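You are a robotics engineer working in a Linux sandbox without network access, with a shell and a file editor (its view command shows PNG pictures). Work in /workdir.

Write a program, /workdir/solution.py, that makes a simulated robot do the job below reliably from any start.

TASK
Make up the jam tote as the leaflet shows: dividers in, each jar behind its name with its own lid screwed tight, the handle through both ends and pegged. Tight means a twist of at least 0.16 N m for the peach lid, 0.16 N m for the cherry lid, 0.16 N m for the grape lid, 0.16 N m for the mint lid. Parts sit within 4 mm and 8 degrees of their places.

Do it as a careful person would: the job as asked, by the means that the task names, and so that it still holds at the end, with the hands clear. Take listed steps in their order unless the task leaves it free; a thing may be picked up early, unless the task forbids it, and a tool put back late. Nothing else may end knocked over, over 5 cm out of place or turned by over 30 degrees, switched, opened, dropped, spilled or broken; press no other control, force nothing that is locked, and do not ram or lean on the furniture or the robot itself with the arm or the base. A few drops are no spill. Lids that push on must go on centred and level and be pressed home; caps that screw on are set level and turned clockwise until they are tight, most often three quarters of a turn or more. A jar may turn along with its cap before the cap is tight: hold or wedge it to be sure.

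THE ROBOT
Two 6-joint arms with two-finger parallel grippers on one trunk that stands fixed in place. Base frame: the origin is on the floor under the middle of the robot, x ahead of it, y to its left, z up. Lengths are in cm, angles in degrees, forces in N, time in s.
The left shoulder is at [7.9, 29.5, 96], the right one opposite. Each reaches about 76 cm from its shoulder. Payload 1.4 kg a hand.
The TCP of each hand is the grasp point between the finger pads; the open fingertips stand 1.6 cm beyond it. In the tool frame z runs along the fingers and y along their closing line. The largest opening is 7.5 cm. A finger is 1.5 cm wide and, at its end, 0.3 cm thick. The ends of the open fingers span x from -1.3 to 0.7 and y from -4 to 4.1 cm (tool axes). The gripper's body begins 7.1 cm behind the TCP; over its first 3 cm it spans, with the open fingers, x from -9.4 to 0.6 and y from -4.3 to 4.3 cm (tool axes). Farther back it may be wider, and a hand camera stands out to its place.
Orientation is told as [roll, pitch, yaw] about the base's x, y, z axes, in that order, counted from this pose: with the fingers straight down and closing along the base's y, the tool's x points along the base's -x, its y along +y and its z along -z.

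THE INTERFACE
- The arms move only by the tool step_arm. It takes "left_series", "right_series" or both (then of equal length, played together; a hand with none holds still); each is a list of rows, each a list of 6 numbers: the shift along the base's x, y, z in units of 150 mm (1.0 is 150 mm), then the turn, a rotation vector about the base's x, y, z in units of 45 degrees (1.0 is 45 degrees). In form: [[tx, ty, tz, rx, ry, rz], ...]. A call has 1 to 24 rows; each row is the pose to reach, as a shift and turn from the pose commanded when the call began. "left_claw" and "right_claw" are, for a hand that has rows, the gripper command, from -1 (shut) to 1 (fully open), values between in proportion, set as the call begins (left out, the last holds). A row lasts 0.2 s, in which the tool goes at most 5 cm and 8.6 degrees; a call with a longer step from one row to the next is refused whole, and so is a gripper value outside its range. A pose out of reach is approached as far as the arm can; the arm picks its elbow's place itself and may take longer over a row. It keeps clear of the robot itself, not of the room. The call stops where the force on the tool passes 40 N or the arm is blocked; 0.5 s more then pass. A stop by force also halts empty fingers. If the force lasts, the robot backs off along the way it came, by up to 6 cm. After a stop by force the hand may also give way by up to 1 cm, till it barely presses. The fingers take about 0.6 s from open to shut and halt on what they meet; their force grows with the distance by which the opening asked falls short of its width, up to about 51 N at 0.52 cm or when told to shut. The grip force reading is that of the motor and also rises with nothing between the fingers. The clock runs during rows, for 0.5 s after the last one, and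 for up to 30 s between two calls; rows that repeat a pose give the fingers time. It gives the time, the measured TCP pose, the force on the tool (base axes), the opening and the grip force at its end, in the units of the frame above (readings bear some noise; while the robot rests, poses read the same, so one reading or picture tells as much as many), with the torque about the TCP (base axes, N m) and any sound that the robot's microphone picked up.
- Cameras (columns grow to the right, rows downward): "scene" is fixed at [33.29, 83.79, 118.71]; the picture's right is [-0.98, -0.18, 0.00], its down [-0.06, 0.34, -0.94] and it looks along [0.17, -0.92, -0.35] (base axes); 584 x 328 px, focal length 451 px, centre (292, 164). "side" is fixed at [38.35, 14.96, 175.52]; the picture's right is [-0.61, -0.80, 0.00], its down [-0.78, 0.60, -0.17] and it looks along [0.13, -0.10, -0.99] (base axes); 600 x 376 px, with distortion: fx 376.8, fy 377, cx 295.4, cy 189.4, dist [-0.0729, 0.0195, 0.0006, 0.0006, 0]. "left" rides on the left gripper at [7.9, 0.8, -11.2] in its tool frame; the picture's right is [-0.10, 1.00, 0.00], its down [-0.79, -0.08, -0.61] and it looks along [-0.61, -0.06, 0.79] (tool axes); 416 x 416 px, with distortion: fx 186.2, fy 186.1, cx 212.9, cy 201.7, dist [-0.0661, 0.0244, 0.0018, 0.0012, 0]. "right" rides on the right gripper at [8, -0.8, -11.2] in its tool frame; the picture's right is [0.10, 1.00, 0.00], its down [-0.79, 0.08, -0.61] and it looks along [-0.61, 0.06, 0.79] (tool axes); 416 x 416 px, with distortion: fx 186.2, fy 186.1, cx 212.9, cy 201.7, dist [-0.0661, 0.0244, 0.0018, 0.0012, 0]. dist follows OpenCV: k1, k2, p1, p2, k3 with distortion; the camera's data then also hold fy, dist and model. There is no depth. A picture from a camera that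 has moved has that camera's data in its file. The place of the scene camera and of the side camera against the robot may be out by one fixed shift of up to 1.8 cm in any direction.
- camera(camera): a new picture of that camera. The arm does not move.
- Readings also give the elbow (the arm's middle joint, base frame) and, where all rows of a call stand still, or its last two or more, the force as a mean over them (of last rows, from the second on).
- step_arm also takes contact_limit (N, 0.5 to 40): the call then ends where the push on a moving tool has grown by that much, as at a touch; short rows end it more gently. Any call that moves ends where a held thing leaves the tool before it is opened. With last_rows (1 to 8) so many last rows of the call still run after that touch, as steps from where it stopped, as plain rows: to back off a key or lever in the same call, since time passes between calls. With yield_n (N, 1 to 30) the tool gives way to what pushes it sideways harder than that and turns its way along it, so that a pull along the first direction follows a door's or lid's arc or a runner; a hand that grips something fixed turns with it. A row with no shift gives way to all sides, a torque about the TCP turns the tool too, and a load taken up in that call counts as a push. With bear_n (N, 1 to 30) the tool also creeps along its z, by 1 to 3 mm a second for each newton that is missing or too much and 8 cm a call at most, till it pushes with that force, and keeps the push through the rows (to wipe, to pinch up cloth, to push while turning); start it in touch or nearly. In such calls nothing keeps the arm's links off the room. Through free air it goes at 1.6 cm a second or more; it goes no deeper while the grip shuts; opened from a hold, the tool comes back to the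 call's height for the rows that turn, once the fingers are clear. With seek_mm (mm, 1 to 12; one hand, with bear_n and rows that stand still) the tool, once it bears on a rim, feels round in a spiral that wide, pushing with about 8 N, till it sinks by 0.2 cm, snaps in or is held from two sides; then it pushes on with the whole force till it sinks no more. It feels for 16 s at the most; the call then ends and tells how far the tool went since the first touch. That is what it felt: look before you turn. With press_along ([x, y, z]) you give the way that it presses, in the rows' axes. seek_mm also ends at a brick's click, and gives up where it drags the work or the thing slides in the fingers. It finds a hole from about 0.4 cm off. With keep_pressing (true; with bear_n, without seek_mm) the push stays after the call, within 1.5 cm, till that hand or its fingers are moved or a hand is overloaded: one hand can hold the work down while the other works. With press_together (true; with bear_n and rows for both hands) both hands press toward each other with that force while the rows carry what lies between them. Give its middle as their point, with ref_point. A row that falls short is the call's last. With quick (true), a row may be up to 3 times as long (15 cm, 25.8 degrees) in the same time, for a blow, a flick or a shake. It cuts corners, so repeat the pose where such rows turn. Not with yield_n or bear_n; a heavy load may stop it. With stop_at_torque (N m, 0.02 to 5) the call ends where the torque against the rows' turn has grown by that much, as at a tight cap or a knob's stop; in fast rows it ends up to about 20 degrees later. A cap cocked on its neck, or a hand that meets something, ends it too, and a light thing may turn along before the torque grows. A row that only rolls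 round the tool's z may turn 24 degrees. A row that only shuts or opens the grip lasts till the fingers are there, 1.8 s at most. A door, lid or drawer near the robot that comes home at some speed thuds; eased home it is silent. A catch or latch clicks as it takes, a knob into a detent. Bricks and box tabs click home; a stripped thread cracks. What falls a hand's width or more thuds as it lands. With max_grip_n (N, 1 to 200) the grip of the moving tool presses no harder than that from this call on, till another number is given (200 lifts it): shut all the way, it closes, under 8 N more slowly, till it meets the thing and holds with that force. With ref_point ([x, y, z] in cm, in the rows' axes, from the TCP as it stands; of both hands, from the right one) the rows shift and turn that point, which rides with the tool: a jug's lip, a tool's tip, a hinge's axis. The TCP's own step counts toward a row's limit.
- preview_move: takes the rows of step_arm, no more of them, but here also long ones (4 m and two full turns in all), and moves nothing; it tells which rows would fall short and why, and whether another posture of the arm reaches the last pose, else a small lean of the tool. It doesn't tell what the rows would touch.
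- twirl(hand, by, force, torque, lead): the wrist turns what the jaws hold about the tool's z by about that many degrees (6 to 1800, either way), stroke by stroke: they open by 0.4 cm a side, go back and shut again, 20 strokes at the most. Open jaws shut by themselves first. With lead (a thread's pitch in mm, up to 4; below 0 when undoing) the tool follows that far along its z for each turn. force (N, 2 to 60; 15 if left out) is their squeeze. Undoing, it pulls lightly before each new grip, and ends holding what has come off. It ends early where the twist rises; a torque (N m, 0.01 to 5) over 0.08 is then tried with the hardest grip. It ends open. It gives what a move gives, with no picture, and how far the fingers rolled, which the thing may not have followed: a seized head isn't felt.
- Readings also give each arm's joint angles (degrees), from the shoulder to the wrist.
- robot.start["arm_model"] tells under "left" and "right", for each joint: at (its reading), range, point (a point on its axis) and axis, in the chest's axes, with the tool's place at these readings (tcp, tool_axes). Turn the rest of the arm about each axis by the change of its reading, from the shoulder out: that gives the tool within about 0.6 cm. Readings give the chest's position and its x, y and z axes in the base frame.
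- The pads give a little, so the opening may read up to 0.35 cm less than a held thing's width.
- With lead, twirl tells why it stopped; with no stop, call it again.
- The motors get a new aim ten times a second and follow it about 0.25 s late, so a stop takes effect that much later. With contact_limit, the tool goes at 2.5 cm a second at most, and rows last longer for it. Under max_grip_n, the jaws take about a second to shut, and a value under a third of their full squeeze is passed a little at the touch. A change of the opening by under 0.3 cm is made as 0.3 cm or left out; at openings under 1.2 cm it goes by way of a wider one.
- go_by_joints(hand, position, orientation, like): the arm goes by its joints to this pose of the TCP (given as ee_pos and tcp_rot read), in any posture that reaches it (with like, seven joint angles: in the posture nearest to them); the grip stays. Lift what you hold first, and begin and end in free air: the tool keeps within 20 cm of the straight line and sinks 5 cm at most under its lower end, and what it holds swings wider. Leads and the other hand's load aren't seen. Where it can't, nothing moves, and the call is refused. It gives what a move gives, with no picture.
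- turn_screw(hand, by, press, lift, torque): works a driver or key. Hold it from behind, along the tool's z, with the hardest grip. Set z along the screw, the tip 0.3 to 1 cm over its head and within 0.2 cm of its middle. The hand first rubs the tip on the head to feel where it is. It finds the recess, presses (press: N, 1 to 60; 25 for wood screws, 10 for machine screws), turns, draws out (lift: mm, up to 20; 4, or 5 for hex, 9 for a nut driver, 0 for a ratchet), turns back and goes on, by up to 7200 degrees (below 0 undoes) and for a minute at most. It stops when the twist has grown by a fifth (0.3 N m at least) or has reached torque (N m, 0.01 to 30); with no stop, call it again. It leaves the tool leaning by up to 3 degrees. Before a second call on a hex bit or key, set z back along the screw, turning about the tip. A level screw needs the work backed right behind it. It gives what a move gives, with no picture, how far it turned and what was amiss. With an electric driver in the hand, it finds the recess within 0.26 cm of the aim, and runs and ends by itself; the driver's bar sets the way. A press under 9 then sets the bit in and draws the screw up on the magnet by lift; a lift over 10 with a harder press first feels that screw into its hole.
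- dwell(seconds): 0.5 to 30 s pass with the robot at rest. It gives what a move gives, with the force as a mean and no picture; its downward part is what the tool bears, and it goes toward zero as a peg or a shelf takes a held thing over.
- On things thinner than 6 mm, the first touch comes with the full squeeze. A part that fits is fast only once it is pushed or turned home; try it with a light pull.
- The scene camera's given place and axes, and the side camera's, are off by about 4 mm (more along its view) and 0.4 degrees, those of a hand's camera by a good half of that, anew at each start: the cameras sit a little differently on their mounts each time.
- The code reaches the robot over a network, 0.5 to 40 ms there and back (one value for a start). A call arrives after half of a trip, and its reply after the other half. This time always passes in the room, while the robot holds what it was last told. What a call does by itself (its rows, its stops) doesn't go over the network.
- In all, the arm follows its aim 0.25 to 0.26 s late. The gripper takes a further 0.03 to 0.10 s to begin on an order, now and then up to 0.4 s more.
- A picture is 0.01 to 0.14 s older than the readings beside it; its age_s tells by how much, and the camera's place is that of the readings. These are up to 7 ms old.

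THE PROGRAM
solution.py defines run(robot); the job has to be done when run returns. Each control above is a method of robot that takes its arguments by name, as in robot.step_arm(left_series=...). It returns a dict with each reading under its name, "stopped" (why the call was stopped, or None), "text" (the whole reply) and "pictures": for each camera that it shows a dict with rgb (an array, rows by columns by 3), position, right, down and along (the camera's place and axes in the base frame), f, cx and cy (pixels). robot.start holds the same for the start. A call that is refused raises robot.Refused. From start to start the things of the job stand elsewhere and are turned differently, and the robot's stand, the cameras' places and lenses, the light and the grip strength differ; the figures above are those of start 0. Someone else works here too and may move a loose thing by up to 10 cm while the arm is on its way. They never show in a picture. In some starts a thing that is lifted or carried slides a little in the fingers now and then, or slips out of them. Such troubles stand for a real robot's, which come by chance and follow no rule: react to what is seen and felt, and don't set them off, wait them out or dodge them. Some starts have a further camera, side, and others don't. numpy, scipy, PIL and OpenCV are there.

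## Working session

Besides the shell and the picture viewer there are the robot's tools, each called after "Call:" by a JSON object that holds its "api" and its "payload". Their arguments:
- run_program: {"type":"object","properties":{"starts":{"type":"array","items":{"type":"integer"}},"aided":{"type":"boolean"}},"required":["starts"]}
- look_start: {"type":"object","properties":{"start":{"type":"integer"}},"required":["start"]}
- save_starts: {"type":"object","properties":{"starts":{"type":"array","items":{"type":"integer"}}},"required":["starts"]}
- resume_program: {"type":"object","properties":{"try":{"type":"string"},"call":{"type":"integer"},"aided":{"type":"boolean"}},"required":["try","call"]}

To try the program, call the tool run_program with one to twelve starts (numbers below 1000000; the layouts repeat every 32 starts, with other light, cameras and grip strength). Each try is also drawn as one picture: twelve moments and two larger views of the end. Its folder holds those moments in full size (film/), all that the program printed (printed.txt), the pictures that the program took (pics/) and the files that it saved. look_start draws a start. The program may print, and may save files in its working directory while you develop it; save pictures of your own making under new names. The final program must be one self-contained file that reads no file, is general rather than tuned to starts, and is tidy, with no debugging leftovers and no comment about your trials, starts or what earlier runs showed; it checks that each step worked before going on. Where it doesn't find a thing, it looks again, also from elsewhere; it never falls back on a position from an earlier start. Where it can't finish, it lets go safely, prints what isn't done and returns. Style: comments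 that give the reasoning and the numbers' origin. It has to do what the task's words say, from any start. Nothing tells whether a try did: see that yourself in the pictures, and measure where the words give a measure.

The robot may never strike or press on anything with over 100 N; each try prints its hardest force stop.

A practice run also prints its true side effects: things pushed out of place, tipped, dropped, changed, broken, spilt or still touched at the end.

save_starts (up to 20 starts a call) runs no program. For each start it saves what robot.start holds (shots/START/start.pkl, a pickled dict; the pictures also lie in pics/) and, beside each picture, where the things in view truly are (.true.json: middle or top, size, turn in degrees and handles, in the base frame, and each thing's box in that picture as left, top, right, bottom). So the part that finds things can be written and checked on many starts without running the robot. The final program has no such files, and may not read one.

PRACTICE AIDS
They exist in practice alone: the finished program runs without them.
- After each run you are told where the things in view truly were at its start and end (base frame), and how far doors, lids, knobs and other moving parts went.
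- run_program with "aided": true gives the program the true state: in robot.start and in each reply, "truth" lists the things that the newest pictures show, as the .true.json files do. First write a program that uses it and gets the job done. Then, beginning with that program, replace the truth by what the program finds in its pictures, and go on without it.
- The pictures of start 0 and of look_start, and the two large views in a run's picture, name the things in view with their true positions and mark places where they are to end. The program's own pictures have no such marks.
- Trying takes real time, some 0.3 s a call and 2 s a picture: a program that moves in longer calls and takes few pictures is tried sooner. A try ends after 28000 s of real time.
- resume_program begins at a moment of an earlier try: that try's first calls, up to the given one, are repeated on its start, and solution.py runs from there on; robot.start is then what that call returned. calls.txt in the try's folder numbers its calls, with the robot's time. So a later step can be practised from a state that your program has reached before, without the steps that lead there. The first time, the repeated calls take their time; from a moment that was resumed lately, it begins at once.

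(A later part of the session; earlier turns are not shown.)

Call:
{"api": "run_program", "payload": {"starts": [0], "aided": true}}

```text
start 0: the program ran to its end; ended at 713 s after 456 calls; force stops 0; side effects: none; picture: runs/030_start0/film.png
truly, at the start (base frame, cm): divider middle [45.5, 13.5, 76.4], turned -90.0 degrees; divider middle [45.5, 8.5, 76.4], turned -90.0 degrees; peach jam jar middle [61.0, 28.5, 77.4], turned -90.0 degrees; cherry jam jar middle [45.0, 28.5, 77.4], turned -90.0 degrees; grape jam jar middle [53.0, 23.0, 77.4], turned -90.0 degrees; mint jam jar middle [67.5, 22.5, 77.4], turned -90.0 degrees; handle bar middle [67.5, 2.0, 76.6], turned -90.0 degrees; handle peg middle [45.5, 2.2, 76.6], turned -90.0 degrees; handle peg middle [45.5, -2.2, 76.6], turned -90.0 degrees; peach lid middle [53.0, -11.0, 75.4], turned -90.0 degrees; cherry lid middle [61.0, -16.5, 75.4], turned -90.0 degrees; grape lid middle [46.4, -9.5, 75.4], turned -173.0 degrees; mint lid middle [45.5, -16.8, 75.4], turned -90.0 degrees; wooden tote middle [56.0, 6.0, 81.1], turned -90.0 degrees; prep board middle [56.0, 6.0, 75.4], turned -90.0 degrees; orange t-shirt middle [61.1, 49.3, 77.2], its own corners (two of the hem, then the upper outer ends) [[61.6, 41.4, 74.1], [60.7, 48.6, 74.1], [70.9, 54.2, 74.1], [53.4, 43.8, 74.1]], the middle of its top edge [63.3, 57.7, 74.5], 21% lying open
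truly, at the end (base frame, cm): divider middle [55.9, 11.6, 77.0], turned -90.0 degrees; divider middle [55.9, 1.0, 77.0], turned -90.0 degrees; peach jam jar middle [55.9, 14.4, 78.0], turned -151.0 degrees; cherry jam jar middle [55.9, 9.0, 78.0], turned -99.0 degrees; grape jam jar middle [56.1, 3.6, 78.0], turned -119.0 degrees; mint jam jar middle [56.1, -1.6, 78.0], turned -127.0 degrees; handle bar middle [67.5, 2.0, 76.6], turned -90.0 degrees; handle peg middle [45.5, 2.2, 76.6], turned -90.0 degrees; handle peg middle [45.5, -2.2, 76.6], turned -90.0 degrees; peach lid middle [55.9, 14.4, 80.6], turned -69.0 degrees; cherry lid middle [61.0, -16.5, 75.4], turned -90.0 degrees; grape lid middle [46.4, -9.5, 75.4], turned -173.0 degrees; mint lid middle [45.5, -16.8, 75.4], turned -90.0 degrees; wooden tote middle [55.9, 6.3, 81.1], turned -90.0 degrees; prep board middle [56.0, 6.0, 75.4], turned -90.0 degrees; orange t-shirt middle [61.1, 49.3, 77.2], its own corners (two of the hem, then the upper outer ends) [[61.6, 41.4, 74.1], [60.7, 48.6, 74.1], [70.9, 54.2, 74.1], [53.4, 43.8, 74.1]], the middle of its top edge [63.3, 57.7, 74.5], 21% lying open
divider [-0.03 -0.01  0.07  0.21  0.14  0.27] (0.8878111929247494, 15)
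divider [ 0.03  0.01 -0.04  0.63 -0.69 -0.47] (0.7275672130456685, 45)
peach jar [  0.11   0.18   0.06  -0.62   0.76 -59.66] (0.5799078621428243, 64)
mint jar [  0.14   0.14   0.01   0.52  -0.3  -39.58] (0.7486906647618352, 84)
grape jar [  0.16   0.02  -0.02  -0.    -0.15 -29.66] (0.4313237379524185, 86)
cherry jar [ 0.01  0.05 -0.02 -0.2  -0.07 -9.75] (0.6352983058854733, 94)
w_lid
    straddle(world, arm, flavour, start, tilt)
    ~~~~~~~~^^^^^^^^^^^^^^^^^^^^^^^^^^^^^^^^^^
  File "solution.py", line 1828, in straddle
    check_lid(world, flavour, LID_REST + 0.2, arm)
    ~~~~~~~~~^^^^^^^^^^^^^^^^^^^^^^^^^^^^^^^^^^^^^
  File "solution.py", line 1800, in check_lid
    raise Trouble(f"the {lid.name} is not on its jar")
<run_path>.Trouble: the peach lid is not on its jar
```

```bash
cd /workdir; grep -v '\] look\|\] travel\|STATE\|press_home' runs/030_start0/dev.txt | cut -c1-170 | head -150
```

```text
[12] search_for calls 0 8.1s 
[12] survey calls 12 9.0s 
[19] settle calls 2 0.0s (True, array([ 0.  ,  0.08, -0.1 ,  0.05,  0.31,  0.06]))
[21] pick calls 9 1.3s left divider gap 0.31
[38] settle calls 10 0.2s (True, array([-0.01,  0.03, -0.06,  0.17,  0.22, -0.15]))
[48] settle calls 4 0.1s (True, array([-0.  ,  0.06, -0.  ,  0.31, -0.01,  0.34]))
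[52] settle calls 2 0.1s (True, array([-0.03, -0.01,  0.01,  0.41, -0.03, -0.03]))
[66] settle calls 8 0.2s (True, array([ 0.01,  0.04,  0.06, -0.57,  0.04, -0.35]))
[80] settle calls 12 0.2s (True, array([ 0.  ,  0.02,  0.09, -1.48, -0.06,  0.08]))
[96] settle calls 10 0.2s (True, array([ 0.02,  0.  , -0.  ,  0.34, -0.1 ,  0.53]))
[100] settle calls 2 0.0s (True, array([-0.02, -0.05,  0.  ,  0.6 ,  0.01, -0.04]))
[104] settle calls 2 0.0s (True, array([ 0.04, -0.04, -0.  ,  0.68,  0.16, -0.12]))
[105] set_in calls 80 11.1s 
[110] PRINT divider [-0.03 -0.01  0.07  0.21  0.14  0.27] (0.8878111929247494, 15)
[118] settle calls 2 0.0s (True, array([0.13, 0.02, 0.03, 0.06, 0.12, 0.24]))
[120] pick calls 10 1.4s left divider gap 0.31
[140] settle calls 12 0.3s (True, array([-0.01,  0.02, -0.13,  1.11, -0.06, -0.16]))
[152] settle calls 10 0.2s (True, array([ 0.01,  0.02, -0.03,  0.8 , -0.26,  0.44]))
[168] settle calls 10 0.2s (True, array([-0.02, -0.02,  0.03, -0.12, -0.23,  0.12]))
[182] settle calls 8 0.2s (True, array([-0.01,  0.03, -0.12,  0.58,  0.02,  0.3 ]))
[188] settle calls 4 0.1s (True, array([ 0.04,  0.03,  0.06,  0.1 ,  0.08, -0.26]))
[200] settle calls 6 0.2s (True, array([-0.01,  0.01, -0.08,  0.4 , -0.17, -0.03]))
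[210] settle calls 8 0.2s (True, array([-0.02,  0.04, -0.08,  0.54,  0.19, -0.41]))
[211] set_in calls 86 9.7s 
[216] PRINT divider [ 0.03  0.01 -0.04  0.63 -0.69 -0.47] (0.7275672130456685, 45)
[224] settle calls 2 0.0s (True, array([-0.03, -0.03,  0.  ,  0.35,  0.  , -0.03]))
[226] pick calls 10 1.2s left peach jar gap 3.84
[244] settle calls 10 0.3s (True, array([ 0.06, -0.04,  0.15, -0.09,  0.05,  1.65]))
[250] settle calls 4 0.1s (True, array([ 0.03, -0.03, -0.09,  0.62,  0.06, -0.31]))
[252] settle calls 0 0.0s (True, array([ 0.11,  0.  ,  0.02,  0.87, -0.03, -0.22]))
[253] set_in calls 22 3.7s 
[258] PRINT peach jar [  0.11   0.18   0.06  -0.62   0.76 -59.66] (0.5799078621428243, 64)
[265] settle calls 2 0.0s (True, array([-0.1 , -0.06, -0.01,  0.23,  0.02,  0.13]))
[267] pick calls 9 0.9s left mint jar gap 3.81
[280] settle calls 2 0.1s (True, array([-0.04,  0.06,  0.02, -0.03,  0.12,  1.5 ]))
[286] settle calls 4 0.1s (True, array([-0.05, -0.1 , -0.02,  0.94, -0.32,  0.69]))
[294] settle calls 6 0.1s (True, array([-0.07, -0.09, -0.01,  0.34, -0.51, -0.48]))
[295] set_in calls 20 3.2s 
[300] PRINT mint jar [  0.14   0.14   0.01   0.52  -0.3  -39.58] (0.7486906647618352, 84)
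[307] settle calls 2 0.0s (True, array([ 0.06,  0.03, -0.08,  0.23, -0.07,  0.26]))
[309] pick calls 9 1.6s left grape jar gap 3.88
[319] settle calls 4 0.1s (True, array([ 0.08, -0.03,  0.09, -0.13,  0.01,  0.08]))
[325] settle calls 4 0.1s (True, array([ 0.02,  0.03,  0.06, -0.26,  0.17,  0.76]))
[326] set_in calls 14 2.6s 
[331] PRINT grape jar [  0.16   0.02  -0.02  -0.    -0.15 -29.66] (0.4313237379524185, 86)
[344] settle calls 8 0.1s (True, array([-0.03,  0.14,  0.05,  0.1 ,  0.04,  0.45]))
[346] pick calls 15 1.4s left cherry jar gap 3.84
[357] settle calls 4 0.1s (True, array([ 0.02, -0.01,  0.05, -0.35,  0.18,  0.83]))
[359] settle calls 0 0.0s (True, array([-0.11,  0.01,  0.02, -0.54,  0.19,  0.75]))
[360] set_in calls 10 2.9s 
[365] PRINT cherry jar [ 0.01  0.05 -0.02 -0.2  -0.07 -9.75] (0.6352983058854733, 94)
[374] settle calls 4 0.1s (True, array([ 0.07,  0.05,  0.05, -0.31,  0.15, -0.05]))
[376] pick calls 11 1.2s right peach lid gap 4.42
[399] settle calls 14 0.3s (True, array([-0.03,  0.05, -0.02, -0.16, -0.18, -0.17]))
[421] settle calls 20 0.5s (False, array([ 0.3 ,  0.02,  0.35,  0.21, -0.31, -1.83]))
[443] settle calls 20 0.5s (True, array([-0.05,  0.09, -0.04, -0.17,  0.18,  0.8 ]))
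[444] set_in calls 62 4.2s 
[456] Traceback (most recent call last):
  File "solution.py", line 1993, in run
    else: _run(_Robot(robot))
          ~~~~^^^^^^^^^^^^^^^
  File "solution.py", line 1909, in run
    work(World(robot))
    ~~~~^^^^^^^^^^^^^^
  File "solution.py", line 1904, in work
    screw_lid(world, flavour)
    ~~~~~~~~~^^^^^^^^^^^^^^^^
  File "solution.py", line 1857, in screw_lid
    straddle(world, arm, flavour, start, tilt)
    ~~~~~~~~^^^^^^^^^^^^^^^^^^^^^^^^^^^^^^^^^^
  File "solution.py", line 1828, in straddle
    check_lid(world, flavour, LID_REST + 0.2, arm)
    ~~~~~~~~~^^^^^^^^^^^^^^^^^^^^^^^^^^^^^^^^^^^^^
  File "solution.py", line 1800, in check_lid
    raise Trouble(f"the {lid.name} is not on its jar")
<run_path>.Trouble: the peach lid is not on its jar
```

```bash
cd /workdir && for r in 011_start0 011_start4 011_start9 011_start21 015_start0 023_start0 025_start0 027_start0 028_start0 029_start0 030_start0; do echo $r $(stat -c %y runs/$r/solution.py runs/$r/film.png | cut -c12-19) calls $(wc -l < runs/$r/calls.txt) pics $(grep -c camera runs/$r/calls.txt) $(tail -1 runs/$r/calls.txt); done; ls -l --time-style=full-iso runs/030_start0/look* | awk '{print $7, $9}' | cut -c1-8,19-60 | head -70 | column -c 200; grep '\] look' runs/030_start0/dev.txt | tail -8 | cut -c1-260
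```

```text
011_start0 22:10:28 00:00:00 calls 11 pics 6 11 11.5 s camera
011_start4 22:10:04 00:00:00 calls 11 pics 6 11 13.2 s camera
011_start9 22:10:29 00:00:00 calls 11 pics 6 11 15.4 s camera
011_start21 22:10:04 00:00:00 calls 11 pics 6 11 15.2 s camera
015_start0 22:47:36 00:00:00 calls 386 pics 93 386 697.4 s step_arm
023_start0 00:01:26 00:00:00 calls 436 pics 111 436 767.9 s step_arm
025_start0 00:15:39 00:00:00 calls 229 pics 0 229 460.5 s step_arm
027_start0 00:25:51 00:00:00 calls 170 pics 0 170 337.8 s dwell
028_start0 00:30:49 00:00:00 calls 363 pics 0 363 777.2 s step_arm
029_start0 00:42:48 00:00:00 calls 273 pics 80 273 503.7 s step_arm
030_start0 00:59:27 00:00:00 calls 456 pics 106 456 712.7 s camera
[370] look True 0.4s r 0.72/666 [-0.05 -0.01  0.01] | peach lid 0.79/70 [0.03 0.03 0.   0.05 0.01 0.  ]
[382] look True 1.0s r 0.79/783 [ 0.07 -0.15  0.02] l 0.81/930 [-0.02  0.    0.04] | tote 0.76/662 [ 0.04 -0.02 -0.01 -0.05 -0.02 -0.12] | peach jar 0.67/116 [ 0.03  0.   -0.02 -0.09 -0.05 -0.12] | peach lid 0.78/113 [ 0.07 -0.16  0.15  0.06  0.22 -0.14]
[385] look True 0.9s r 0.72/1141 [-0.08  0.04 -0.01] l 0.78/771 [-0.01 -0.01 -0.01] | peach jar 0.45/86 [ 0.   -0.03 -0.    0.01 -0.01  0.06] | peach lid 0.74/90 [-0.08  0.02 -0.01 -0.38 -0.16  0.18]
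[401] look True 0.9s r 0.71/1072 [-0.   -0.06 -0.02] l 0.77/774 [-0.01 -0.04 -0.  ] | peach jar 0.45/86 [ 0.    0.04 -0.    0.01 -0.01 -0.07] | peach lid 0.73/94 [-0.01 -0.08 -0.01  0.02  0.06  0.09]
[423] look True 1.0s r 0.69/1108 [-0.01 -0.09 -0.01] l 0.77/752 [-0.   -0.   -0.01] | peach jar 0.46/68 [-0.02  0.05 -0.   -0.    0.01  0.03] | peach lid 0.70/85 [-0.   -0.1   0.    0.17 -0.38  0.11]
[448] look True 0.9s r 0.72/1043 [0.   0.02 0.07] l 0.79/748 [0.01 0.03 0.01] | peach jar 0.40/35 [-0.01  0.03  0.    0.02  0.02  0.06] | peach lid 0.70/89 [ 0.01  0.03  0.04  0.69 -0.03  0.05]
[454] look True 0.4s l 0.76/864 [0.05 0.02 0.09] | tote 0.62/311 [ 0.01  0.08 -0.   -0.04 -0.1  -0.13]
[456] look True 0.4s l 0.73/612 [-0.    0.05 -0.04] | peach jar 0.10/1 [-0.02 -0.   -0.01 -0.04  0.    0.05] | peach lid 0.67/8 [-0.02  0.   -0.02 -0.04 -0.    0.05]bash: column: command not found
```

```bash
cd /workdir && ls -l --time-style=full-iso runs/030_start0/ runs/030_start0/pics runs/030_start0/film | awk '{print substr($7,1,8), $9}' | sort | awk 'NR%12==1' | head -40; ls -ld --time-style=full-iso runs/02* runs/030* | awk '{print substr($7,1,8), $9}'; tail -22 runs/030_start0/moves.txt | sed 's/first \[[^]]*\]//' | cut -c1-220
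```

```text
 
00:00:00 000_scene.json
00:00:00 00_0s.png
00:00:00 030_left.png
00:00:00 054_right.png
00:00:00 082_left.json
00:00:00 118_left.png
00:00:00 138_left.json
00:00:00 169_left.json
00:00:00 215_left.json
00:00:00 250_left.json
00:00:00 270_left.json
00:00:00 296_left.json
00:00:00 318_left.json
00:00:00 341_left.json
00:00:00 357_left.json
00:00:00 378_left.json
00:00:00 403_left.json
00:00:00 428_right.json
00:00:00 471_right.json
00:00:00 calls.txt
01:01:21 look0050.jpg
01:04:38 look0142.jpg
01:08:48 look0246.jpg
01:11:01 look0303.jpg
01:13:03 look0365.jpg
01:16:39 dev.txt
23:40:58 runs/020_start0
23:53:58 runs/021_start0
23:58:49 runs/022_start0
00:11:45 runs/023_start0
00:14:49 runs/024_start0
00:21:39 runs/025_start0
00:24:41 runs/026_start0
00:29:59 runs/027_start0
00:39:50 runs/028_start0
00:57:10 runs/029_start0
01:16:57 runs/030_start0
[428] r q [ 37.2 -24.7  35.7  28.3 -22.4 -16.3] asked [ 0.    0.    0.    0.    0.38 -1.76]  miss [ 0.22  0.19 -0.39  0.22  0.37  0.  ] j 000011 xyz miss [-0.05  0.15 -0.02] F [-3.9 -3.6 -0.4]
[429] r q [ 37.1 -24.6  35.6  28.3 -22.6 -15.1] asked [-0.22 -0.19  0.39 -0.22 -1.67  1.5 ]  miss [ 0.14  0.26 -0.53  0.24  1.44 -0.28] j 000011 xyz miss [ 0.29 -0.11 -0.07] F [-2.8 -3.2  1. ]
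[430] r q [ 37.1 -24.8  35.2  28.6 -22.1 -16.1] asked [ 0.   -0.16 -0.23 -0.27  0.52 -0.85]  miss [-0.03 -0.04 -0.13  0.5  -0.01 -0.23] j 011111 xyz miss [-0.05 -0.09  0.01] F [ 0.3 -1.1 -1.8]
[431] r q [ 37.2 -26.   37.7  27.1 -22.7 -14.4] asked [ 0.03 -0.76  2.33 -1.6  -1.29  1.73]  miss [ 0.08 -0.39  0.17  0.1   0.68 -0.01] j 011111 xyz miss [ 0.07 -0.07  0.25] F [ 4.6  1.4 -0.9]
[432] r q [ 37.2 -25.   36.1  27.5 -21.7 -15.6] asked [ 0.    1.04 -2.04  0.69  1.03 -1.13]  miss [ 0.04 -0.11  0.45 -0.22  0.04 -0.05] j 011111 xyz miss [-0.09 -0.03 -0.13] F [-4.4 -3.6  0.2]
[433] r q [ 37.1 -25.7  38.   26.5 -22.6 -13.8] asked [-0.04 -0.69  1.75 -0.88 -1.34  1.55]  miss [-0.02  0.06  0.16 -0.18  0.36  0.24] j 011111 xyz miss [ 0.06 -0.1  -0.15] F [ 4.4  2.5 -0.9]
[434] r q [ 36.2 -25.9  38.4  26.3 -23.4 -14.1] asked [-0.83  0.    0.    0.   -0.29 -0.01]  miss [-0.12 -0.18  0.4  -0.22 -0.42 -0.27] j 100011 xyz miss [-0.03 -0.06  0.  ] F [ 3.4  2.7 -0.4]
[435] r q [ 36.7 -25.8  38.3  26.  -24.5 -15.3] asked [ 0.72  0.18 -0.4   0.22 -0.88 -1.23]  miss [-0.17 -0.16  0.34 -0.42 -0.22  0.04] j 100011 xyz miss [ 0.1  -0.09  0.07] F [ 3.9  2.2 -1.1]
[436] r q [ 36.3 -25.9  38.4  26.1 -22.6 -13.1] asked [-0.36  0.    0.    0.    2.    2.32]  miss [-0.04 -0.03  0.09  0.07 -0.19 -0.15] j 100011 xyz miss [-0.04 -0.04 -0.03] F [ 2.4  1.7 -0.8]
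[437] r q [ 36.8 -25.9  38.4  26.1 -23.8 -14.6] asked [ 0.64  0.03 -0.09 -0.07 -1.11 -1.35]  miss [-0.13 -0.04  0.01  0.02 -0.07 -0.17] j 100011 xyz miss [ 0.09 -0.1   0.04] F [ 0.7  0.1 -1.1]
[438] r q [ 37.  -25.8  38.2  26.3 -22.9 -13.3] asked [0.   0.   0.   0.   0.85 1.38]  miss [ 0.16  0.04 -0.18  0.24  0.1  -0.01] j 000011 xyz miss [-0.11  0.11  0.01] F [ 2.1  1.3 -0.8]
[439] r q [ 37.  -25.9  38.3  26.1 -23.2 -14.8] asked [-0.16 -0.04  0.18 -0.24 -1.4  -1.49]  miss [ 0.2  -0.04 -0.03  0.01  1.1  -0.03] j 000011 xyz miss [ 0.11 -0.02 -0.  ] F [ 3.7  1.7 -1.3]
[440] r q [ 37.1 -25.9  38.4  26.  -23.2 -14.8] asked [ 0.    0.    0.    0.    0.   -0.13]  miss [ 0.01 -0.03  0.05 -0.03  0.    0.13] j 000001 xyz miss [-0.02  0.01 -0.  ] F [ 3.2  1.5 -0.5]
[441] r q [ 37.  -25.9  38.3  26.  -23.2 -13.5] asked [-0.01  0.03 -0.05  0.03 -0.    1.37]  miss [-0.07  0.    0.02 -0.04 -0.   -0.06] j 000001 xyz miss [ 0.06 -0.06 -0.  ] F [ 3.4 -0.7 -1. ]
[442] r q [ 37.  -25.9  38.3  26.3 -22.3 -15.7] asked [ 0.    0.    0.    0.    0.86 -2.  ]  miss [ 0.01 -0.03 -0.05  0.27  0.04 -0.19] j 000011 xyz miss [-0.03 -0.04  0.  ] F [ 2.8  1.5 -1.7]
[443] r q [ 37.  -26.   38.5  26.1 -23.3 -14.3] asked [-0.01  0.03  0.05 -0.27 -1.34  1.69]  miss [ 0.01 -0.1   0.13  0.09  0.31 -0.29] j 000011 xyz miss [ 0.03 -0.1  -0.01] F [ 2.   0.2 -1.2]
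[444] r q [ 37.1 -25.1  38.6  25.8 -23.5 -13.9] asked [0.   0.94 0.   0.   0.   0.  ]  miss [ 0.12 -0.05  0.1  -0.32 -0.23  0.32] j 010000 xyz miss [-0.1   0.2   0.07] F [-1.5 -2.   2.3]
[445] r q [ 36.9 -24.9  38.1  26.2 -24.  -14.6] asked [-0.13  0.32 -0.37 -0.16 -0.35 -0.93]  miss [-0.04 -0.09 -0.09  0.55 -0.12  0.28] j - xyz miss [-0.11 -0.08  0.03] F [-4.2 -3.4  1.2]
[449] r q [ 35.5 -35.   50.   24.1 -25.9 -15.9] asked [ -1.6  -10.46  12.01  -1.07  -1.18  -1.18]  miss [ 0.23  0.32 -0.01  0.37 -0.24  0.15] j - xyz miss [-0.36  0.13 -0.41] F [ 3.3  2.8 -0.2]
[451] r q [ -7.3 -97.7  89.7  80.8  -6.7 -14.9] asked [-43.01 -62.87  39.65  56.79  18.81   0.63]  miss [ 0.2   0.23 -0.14 -0.06  0.33  0.37] j - xyz miss [ 0.09  0.01 -0.02] F [1.7 0.5 1.5]
[453] l q [  0.3 -56.8  77.9  35.7  55.6  54.3] asked [ 13.71  12.14 -25.48  11.72  76.55 111.51]  miss [ 0.09  0.08 -0.52  1.18 -0.17  0.98] j - xyz miss [-0.03  0.14  0.02] F [-3.2 -0.7  0.2]
[455] l q [ -2.9 -45.   82.   16.   54.   49.5] asked [ -3.52  11.62   4.26 -19.9   -1.95  -5.32]  miss [ 0.3   0.15 -0.11  0.26  0.29  0.53] j - xyz miss [ 0.02  0.22 -0.07] F [0.7 0.1 0.1]
```

View /workdir/runs/030_start0/look0456.jpg

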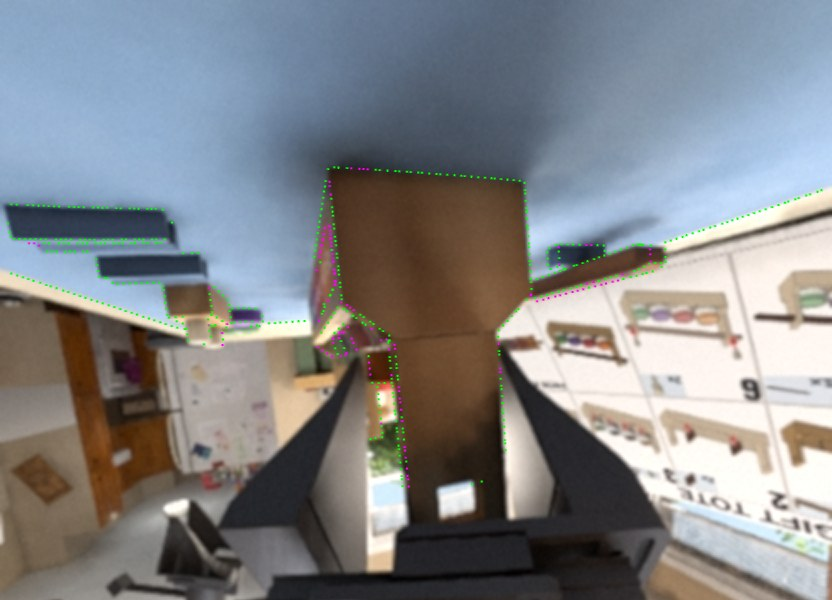

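```bash
cd /workdir; wc -l src/*.py tools/*.py
```

```text
   105 src/10_math.py
   139 src/20_shapes.py
   119 src/30_things.py
   283 src/40_vision.py
   100 src/50_kinematics.py
   247 src/60_arm.py
   210 src/70_world.py
   137 src/75_paths.py
   116 src/80_looking.py
   261 src/85_handling.py
   152 src/87_lids.py
    40 src/90_job.py
     9 tools/build.py
    24 tools/dev.py
     5 tools/ed.py
    42 tools/explib.py
    41 tools/fitp.py
    95 tools/hook.py
    38 tools/kin.py
    13 tools/mont.py
    49 tools/pmodel.py
     6 tools/st.py
    11 tools/summ.py
    17 tools/summ2.py
    39 tools/views.py
    55 tools/x2.py
    11 tools/x3.py
  2364 total
```

```bash
cd /workdir; cat src/10_math.py src/20_shapes.py src/30_things.py
```

```text
import itertools

import cv2
import numpy as np
from scipy.spatial.distance import cdist
from scipy.spatial.transform import Rotation

# ---------------------------------------------------------------- poses
# Lengths are in cm. A pose is a 4 x 4 matrix; a twist is (shift, rotation vector in radians).

EX, EY, EZ = np.eye(3)
FINGERS_DOWN = np.diag([-1.0, 1.0, -1.0])  # the tool's axes at roll = pitch = yaw = 0
DEG = np.pi / 180


def unit(v):
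    v = np.asarray(v, float)
    return v / (np.linalg.norm(v, axis=-1, keepdims=True) + 1e-12)


def norm(v):
    return float(np.linalg.norm(v))


def turn(axis, degrees):
    """Rotation matrix about a unit axis."""
    x, y, z = axis
    c, s = np.cos(degrees * DEG), np.sin(degrees * DEG)
    k = 1 - c
    return np.array([[c + x * x * k, x * y * k - z * s, x * z * k + y * s],
                     [y * x * k + z * s, c + y * y * k, y * z * k - x * s],
                     [z * x * k - y * s, z * y * k + x * s, c + z * z * k]])


def exp_rot(v):
    return turn(unit(v), norm(v) / DEG)


def log_rot(R):
    v = np.array([R[2, 1] - R[1, 2], R[0, 2] - R[2, 0], R[1, 0] - R[0, 1]]) / 2
    s, c = norm(v), (np.trace(R) - 1) / 2
    if s < 1e-6:
        return v if c > 0 else Rotation.from_matrix(R).as_rotvec()
    return v / s * np.arctan2(s, c)


def pose(p=(0, 0, 0), R=None):
    T = np.eye(4)
    T[:3, 3] = p
    if R is not None:
        T[:3, :3] = R
    return T


def inv(T):
    return pose(-T[:3, :3].T @ T[:3, 3], T[:3, :3].T)


def apply(T, points):
    return np.asarray(points, float) @ T[:3, :3].T + T[:3, 3]


def shifted(T, shift):
    return pose(shift) @ T


def about(point, R):
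    """The motion that turns by R about a point."""
    return pose(point - R @ point, R)


def twist(A, B):
    """The twist that takes pose A to pose B."""
    return np.r_[B[:3, 3] - A[:3, 3], log_rot(B[:3, :3] @ A[:3, :3].T)]


def twisted(T, x):
    return pose(T[:3, 3] + x[:3], exp_rot(x[3:]) @ T[:3, :3])


def square(R):
    """The rotation nearest to a matrix of rounded figures."""
    u, _, v = np.linalg.svd(R)
    return u @ v


def angle(a, b):
    return float(np.arccos(np.clip(unit(a) @ unit(b), -1, 1))) / DEG


def heading(v):
    return float(np.arctan2(v[1], v[0])) / DEG


def wrap(degrees, period=360):
    return (degrees + period / 2) % period - period / 2


def align(a, b):
    """The smallest rotation that takes direction a to direction b."""
    return turn(unit(np.cross(a, b)), angle(a, b))


def flat(x, y, yaw=0.0, z=0.0):
    return pose((x, y, z), turn(EZ, yaw))


# ---------------------------------------------------------------- shapes
# Every thing is modelled as a few convex solids. They serve to predict the edges that a camera
# sees, to tell what hides what, and to keep the arm clear.

# Colours as (log red/green, log blue/green), which light and shade change little.
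COLOURS = {"board": (-0.24, 0.27), "wood": (0.24, -0.48), "walnut": (0.40, -0.17),
           "peg": (0.08, -0.17), "table": (0.04, -0.12), "grey": (0.02, 0.02),
           "peach": (0.52, -0.80), "cherry": (1.10, 0.05), "grape": (0.42, 0.78),
           "mint": (-0.62, -0.55), "peach jam": (0.48, -0.95), "cherry jam": (0.95, 0.05),
           "grape jam": (0.32, 0.50), "mint jam": (-0.45, -0.85), "unknown": (0, 0)}
MATERIAL = {name: i for i, name in enumerate(COLOURS)}
CHROMA = np.array(list(COLOURS.values()), np.float32)
UNKNOWN = MATERIAL["unknown"]
EDGE_STEP = 0.12  # between edge samples: under 2 px at the nearest working distance


class Shape:
    def __init__(self):
        self.solids, self.points, self.tangents, self.cones, self.corners = [], [], [], [], []

    def line(self, a, b):
        n = max(1, int(norm(b - a) / EDGE_STEP + 0.37))
        self.points.append(a + np.outer((np.arange(n) + 0.5) / n, b - a))
        self.tangents.append(np.tile(unit(b - a), (n, 1)))

    def loft(self, A, B, material, edges=True):
        """The convex solid between two outlines with equally many corners."""
        A, B = np.array(A, float), np.array(B, float)
        A1, B1 = np.roll(A, -1, 0), np.roll(B, -1, 0)
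        normals = unit(np.vstack([np.cross(A, A1).sum(0), np.cross(B, B1).sum(0),
                                  np.cross(B1 - A, B - A1)]))
        corners = np.vstack([A, B])
        on_face = np.vstack([A[:1], B[:1], A])
        normals *= np.sign(((on_face - corners.mean(0)) * normals).sum(1))[:, None]
        self.solids.append((normals, (corners @ normals.T).max(0), MATERIAL[material]))
        self.corners.append(corners)
        if edges:
            for a, b in zip(np.vstack([A, B, A]), np.vstack([A1, B1, B])):
                self.line(a, b)
        return self

    def box(self, x, y, z, material, edges=True):
        ring = [(x[0], y[0]), (x[1], y[0]), (x[1], y[1]), (x[0], y[1])]
        return self.loft(*[[(a, b, c) for a, b in ring] for c in z], material, edges)

    def plate(self, outline, y, material, edges=True):
        """An outline in x and z, extruded along y."""
        return self.loft(*[[(a, b, c) for a, c in outline] for b in y], material, edges)

    def circle(self, radius, z, at=(0, 0)):
        a = np.linspace(0, 2 * np.pi, int(2 * np.pi * radius / EDGE_STEP + 0.37), endpoint=False)
        self.points.append(np.c_[at[0] + radius * np.cos(a), at[1] + radius * np.sin(a), np.full_like(a, z)])
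        self.tangents.append(np.c_[-np.sin(a), np.cos(a), 0 * a])

    def lathe(self, profile, material, edges=True, at=(0, 0)):
        """A round solid about z from (radius, z) pairs."""
        a = np.arange(24) * np.pi / 12
        ring = lambda r, z: np.c_[at[0] + r * np.cos(a), at[1] + r * np.sin(a), np.full(24, z)]
        for low, high in zip(profile, profile[1:]):
            self.loft(ring(*low), ring(*high), material, False)
            if edges:
                self.cones.append(low + high)
        for r, z in profile if edges else ():
            self.circle(r, z)
        return self

    def done(self):
        most = max(len(s[1]) for s in self.solids)
        self.normals = np.array([np.resize(s[0], (most, 3)) for s in self.solids], np.float32)
        self.offsets = np.array([np.resize(s[1], most) for s in self.solids], np.float32)
        self.materials = np.array([s[2] for s in self.solids])
        self.points = np.vstack(self.points + [np.zeros((0, 3))])
        self.tangents = np.vstack(self.tangents + [np.zeros((0, 3))])
        self.low = np.array([c.min(0) for c in self.corners])
        self.high = np.array([c.max(0) for c in self.corners])
        self.middle = (self.low.min(0) + self.high.max(0)) / 2
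        self.radius = norm(self.high.max(0) - self.middle)
        return self

    def edges(self, eye):
        """Edge samples and their directions, with the outlines of round solids as seen from eye."""
        points, tangents = [self.points], [self.tangents]
        for r0, z0, r1, z1 in self.cones:
            touch = (r0 + (r1 - r0) / (z1 - z0) * (eye[2] - z0)) / (np.hypot(*eye[:2]) + 1e-9)
            n = max(1, int((z1 - z0) / EDGE_STEP + 0.37))
            for side in (-1, 1) if abs(touch) < 1 else ():
                a = np.arctan2(eye[1], eye[0]) + side * np.arccos(touch)
                out = np.array([np.cos(a), np.sin(a), 0])
                low, high = r0 * out + z0 * EZ, r1 * out + z1 * EZ
                points.append(low + np.outer((np.arange(n) + 0.5) / n, high - low))
                tangents.append(np.tile(unit(high - low), (n, 1)))
        return np.vstack(points), np.vstack(tangents)

    def cast(self, eye, rays):
        """For rays from eye: the distance to the first hit (inf for none), its material and normal."""
        far = np.full(len(rays), np.inf)
        material, normal = np.full(len(rays), UNKNOWN), np.zeros((len(rays), 3))
        rays = rays.astype(np.float32)
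        for normals, offsets, kind, low, high in zip(self.normals, self.offsets, self.materials,
                                                     self.low, self.high):
            to, size = (low + high) / 2 - eye, norm(high - low) / 2
            slack = to @ to - size * size
            near = np.flatnonzero(rays @ to > np.sqrt(slack)) if slack > 0 else np.arange(len(rays))
            if not len(near):
                continue
            slope = rays[near] @ normals.T
            slope[np.abs(slope) < 1e-9] = 1e-9
            t = (offsets - normals @ eye).astype(np.float32) / slope
            entries = np.where(slope < 0, t, -np.inf)
            face = entries.argmax(1)
            entry = entries[np.arange(len(near)), face]
            hit = (entry > 0) & (entry < np.where(slope > 0, t, np.inf).min(1)) & (entry < far[near])
            k = near[hit]
            far[k], material[k], normal[k] = entry[hit], kind, normals[face[hit]]
        return far, material, normal

    def distance(self, points, reach):
        """How far points lie outside the shape, a little short of the truth off its corners.
        Points farther off than their reach may read as infinitely far."""
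        far = np.full(len(points), np.inf)
        near = np.flatnonzero(box_distance(points, self.low.min(0), self.high.max(0)) < reach)
        for normals, offsets, low, high in zip(self.normals, self.offsets, self.low, self.high) if len(near) else ():
            boxed = box_distance(points[near], low, high)
            close = boxed < reach[near]
            k = near[close]
            far[k] = np.minimum(far[k], np.maximum((points[k] @ normals.T - offsets).max(1), boxed[close]))
        return far


def box_distance(points, low, high):
    out = np.maximum(low - points, points - high)
    beyond = np.maximum(out, 0)
    return np.sqrt((beyond * beyond).sum(1)) + np.minimum(out.max(1), 0)


def pm(half):
    return -half, half


# ---------------------------------------------------------------- the kit
# Sizes were measured in close-up pictures. Each part's origin is the middle of its underside
# (the bar's is its centre); the tote's long side is its y, and its names face -x.

FLAVOURS = ("peach", "cherry", "grape", "mint")  # along the name plates, from +y to -y
CELL_Y = dict(zip(FLAVOURS, (7.95, 2.65, -2.65, -7.95)))
SLOT_Y = (5.3, -5.3)
FLOOR_Z, WALL_Z, POST_Z = 0.6, 3.8, 12.6
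POST_IN, POST_OUT = 10.4, 11.2
HOLE_Z = 10.7  # middle of the posts' holes, which are 0.1 wider than the bar on each side
BAR_HALF = np.array([0.7, 13.7, 0.6])
PEG_Y = 11.95  # the bar's peg holes
JAR_R, JAR_H, LID_R, LID_H = 2.2, 5.2, 2.3, 1.2
HEAD_R, SHAFT_R, SHAFT_H, PEG_H = 0.65, 0.25, 1.8, 3.3
DIVIDER_HALF, DIVIDER_T, DIVIDER_H = 2.8, 0.4, 3.2


def tote_shape():
    s = Shape().box(pm(2.45), pm(POST_IN), (0, FLOOR_Z), "wood")
    s.box(pm(2.45), pm(0.2), (FLOOR_Z, WALL_Z), "wood")
    for k in (-1, 1):
        end = (k * POST_IN, k * POST_OUT)
        s.plate([(-3.25, 0), (3.25, 0), (3.25, WALL_Z), (1.8, 5), (-1.8, 5), (-3.25, WALL_Z)], end, "wood")
        for z in ((5, HOLE_Z - 0.7), (HOLE_Z + 0.7, POST_Z)):
            s.box(pm(1.8), end, z, "wood")
        for x in ((-1.8, -0.8), (0.8, 1.8)):
            s.box(x, end, (HOLE_Z - 0.7, HOLE_Z + 0.7), "wood")
        s.box((k * 2.88, k * 3.25), pm(POST_IN), (0, WALL_Z), "wood")
        for y in ((-POST_IN, -5.6), pm(5.0), (5.6, POST_IN)):  # the slots lie between these
            s.box((k * 2.45, k * 2.88), y, (FLOOR_Z, WALL_Z), "wood")
    for flavour, y in zip(FLAVOURS, (7.8, 2.6, -2.6, -7.8)):
        s.box((-3.26, -3.25), (y - 2.35, y + 2.35), (0.87, 3.06), flavour)
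    return s.done()


def board_shape():
    """The board, origin on its top, with the peg block, the divider stands and the bar's rests."""
    s = Shape().box(pm(16.93), pm(26.43), (-0.8, 0), "board")
    s.box((-11.7, -9.3), (-9.6, -2.4), (0, 2.0), "wood")
    for y, k in itertools.product((2.5, 7.5), (-1, 1)):
        s.box((-12.5, -8.5), (y + k * 0.42, y + k * 0.8), (0, 0.97), "board")
    for y in (-12.5, 4.5):
        s.box((9.8, 13.2), (y - 0.5, y + 0.5), (0, 1.2), "board")
    return s.done()


def bar_shape():
    ring = lambda w, y, h: [(-w, y, -h), (w, y, -h), (w, y, h), (-w, y, h)]
    w, tip, h = BAR_HALF
    s = Shape().loft(ring(w, 0.55 - tip, h), ring(w, tip - 0.55, h), "walnut")
    for k in (-1, 1):
        s.loft(ring(w, k * (tip - 0.55), h), ring(w - 0.2, k * tip, h - 0.2), "walnut")
        for z in (-h, h):
            s.lathe([(0.34, z - 0.003), (0.34, z + 0.003)], "unknown", False, (0, k * PEG_Y))
            s.circle(0.34, z, (0, k * PEG_Y))
    return s.done()


def jar_shape(flavour):
    """What shows of a jar: the glass is too faint, so the jam inside and the label's borders."""
    s = Shape().lathe([(1.86, 0.4), (1.99, 0.8), (1.99, 3.35), (1.65, 4.42)], flavour + " jam")
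    s.lathe([(JAR_R, 1.45), (JAR_R, 2.75)], "unknown", False)
    s.circle(JAR_R, 1.45)
    s.circle(JAR_R, 2.75)
    return s.done()


TOTE, BOARD, BAR = tote_shape(), board_shape(), bar_shape()
DIVIDER = Shape().box(pm(DIVIDER_HALF), pm(DIVIDER_T / 2), (0, DIVIDER_H), "walnut").done()
PEG = Shape().lathe([(SHAFT_R, 0), (SHAFT_R, SHAFT_H)], "peg").lathe([(0.645, SHAFT_H), (0.645, 3.23)], "peg").done()
JARS = {f: jar_shape(f) for f in FLAVOURS}
GLASS = Shape().lathe([(JAR_R, 0), (JAR_R, 3.65), (1.95, 4.2), (1.95, JAR_H)], "unknown").done()
LIDS = {f: Shape().lathe([(2.26, 0), (2.26, LID_H)], f).done() for f in FLAVOURS}

# ---------------------------------------------------------------- the gripper
# A finger's sections, measured with the other hand's camera: tool z, back edge x, and the inner
# and outer face's y beyond the pad. Its front edge, toward the camera, is straight.

FINGER_FRONT = 0.63
FINGER_SECTIONS = np.array([(1.45, -0.48, 0.0, 0.31), (0.2, -1.62, 0.0, 0.53), (-1.2, -2.87, 0.08, 0.76),
                            (-2.8, -4.29, 0.17, 1.41), (-4.3, -6.01, 0.26, 2.03), (-5.5, -8.67, 0.33, 2.51)])
WIDEST = 7.5


def finger_shape(k):
    s = Shape()
    rings = [[(back, k * inner, z), (FINGER_FRONT, k * inner, z), (FINGER_FRONT, k * outer, z), (back, k * outer, z)]
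             for z, back, inner, outer in FINGER_SECTIONS]
    for a, b in zip(rings, rings[1:]):
        s.loft(a, b, "grey")
    return s.done()


def finger_balls():
    """Balls (x, y, z, radius) that fill the finger on the +y side; points mark its edges."""
    balls = []
    for z in (1.55, 1.2, 0.8, 0.4, 0.0, -0.5, -1.1, -1.8, -2.6, -3.5, -4.5, -5.5, -6.4):
        back, inner, outer = (np.interp(-z, -FINGER_SECTIONS[:, 0], c) for c in FINGER_SECTIONS.T[1:])
        r = (outer - inner) / 2 * (z < 1.5)
        n = int((FINGER_FRONT - back - 2 * r) / (0.3 + r)) + 2
        balls += [(x, (inner + outer) / 2, z, r) for x in np.linspace(back + r, FINGER_FRONT - r, n)]
        balls += [(x, outer, z, 0) for x in (back, FINGER_FRONT)]
    return np.array(balls)


FINGERS = {k: finger_shape(k) for k in (-1, 1)}
PALM = Shape().box((-9.4, 0.8), pm(6.5), (-9, -5.52), "grey").box((-7.4, -1.4), pm(3), (-20, -9), "grey").done()
FINGER_BALLS = finger_balls()
# The body (as the robot's description gives it), its motor, and the camera on its stalk.
BODY_BALLS = np.array([(x, y, -8.4, 1.9) for x in np.linspace(-8, -0.8, 4) for y in np.linspace(-3.1, 3.1, 4)]
                      + [(-4.4, 0, z, 3.3) for z in (-11, -14, -17)]
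                      + [(x, 0, -11 - 0.2 * x, 1.0) for x in (0, 2, 4, 6)] + [(9.6, 0, -12.7, 2.4)])


def hand_balls(gap):
    finger = FINGER_BALLS + (0, gap / 2, 0, 0)
    return np.vstack([finger, finger * (1, -1, 1, 1), BODY_BALLS])
```

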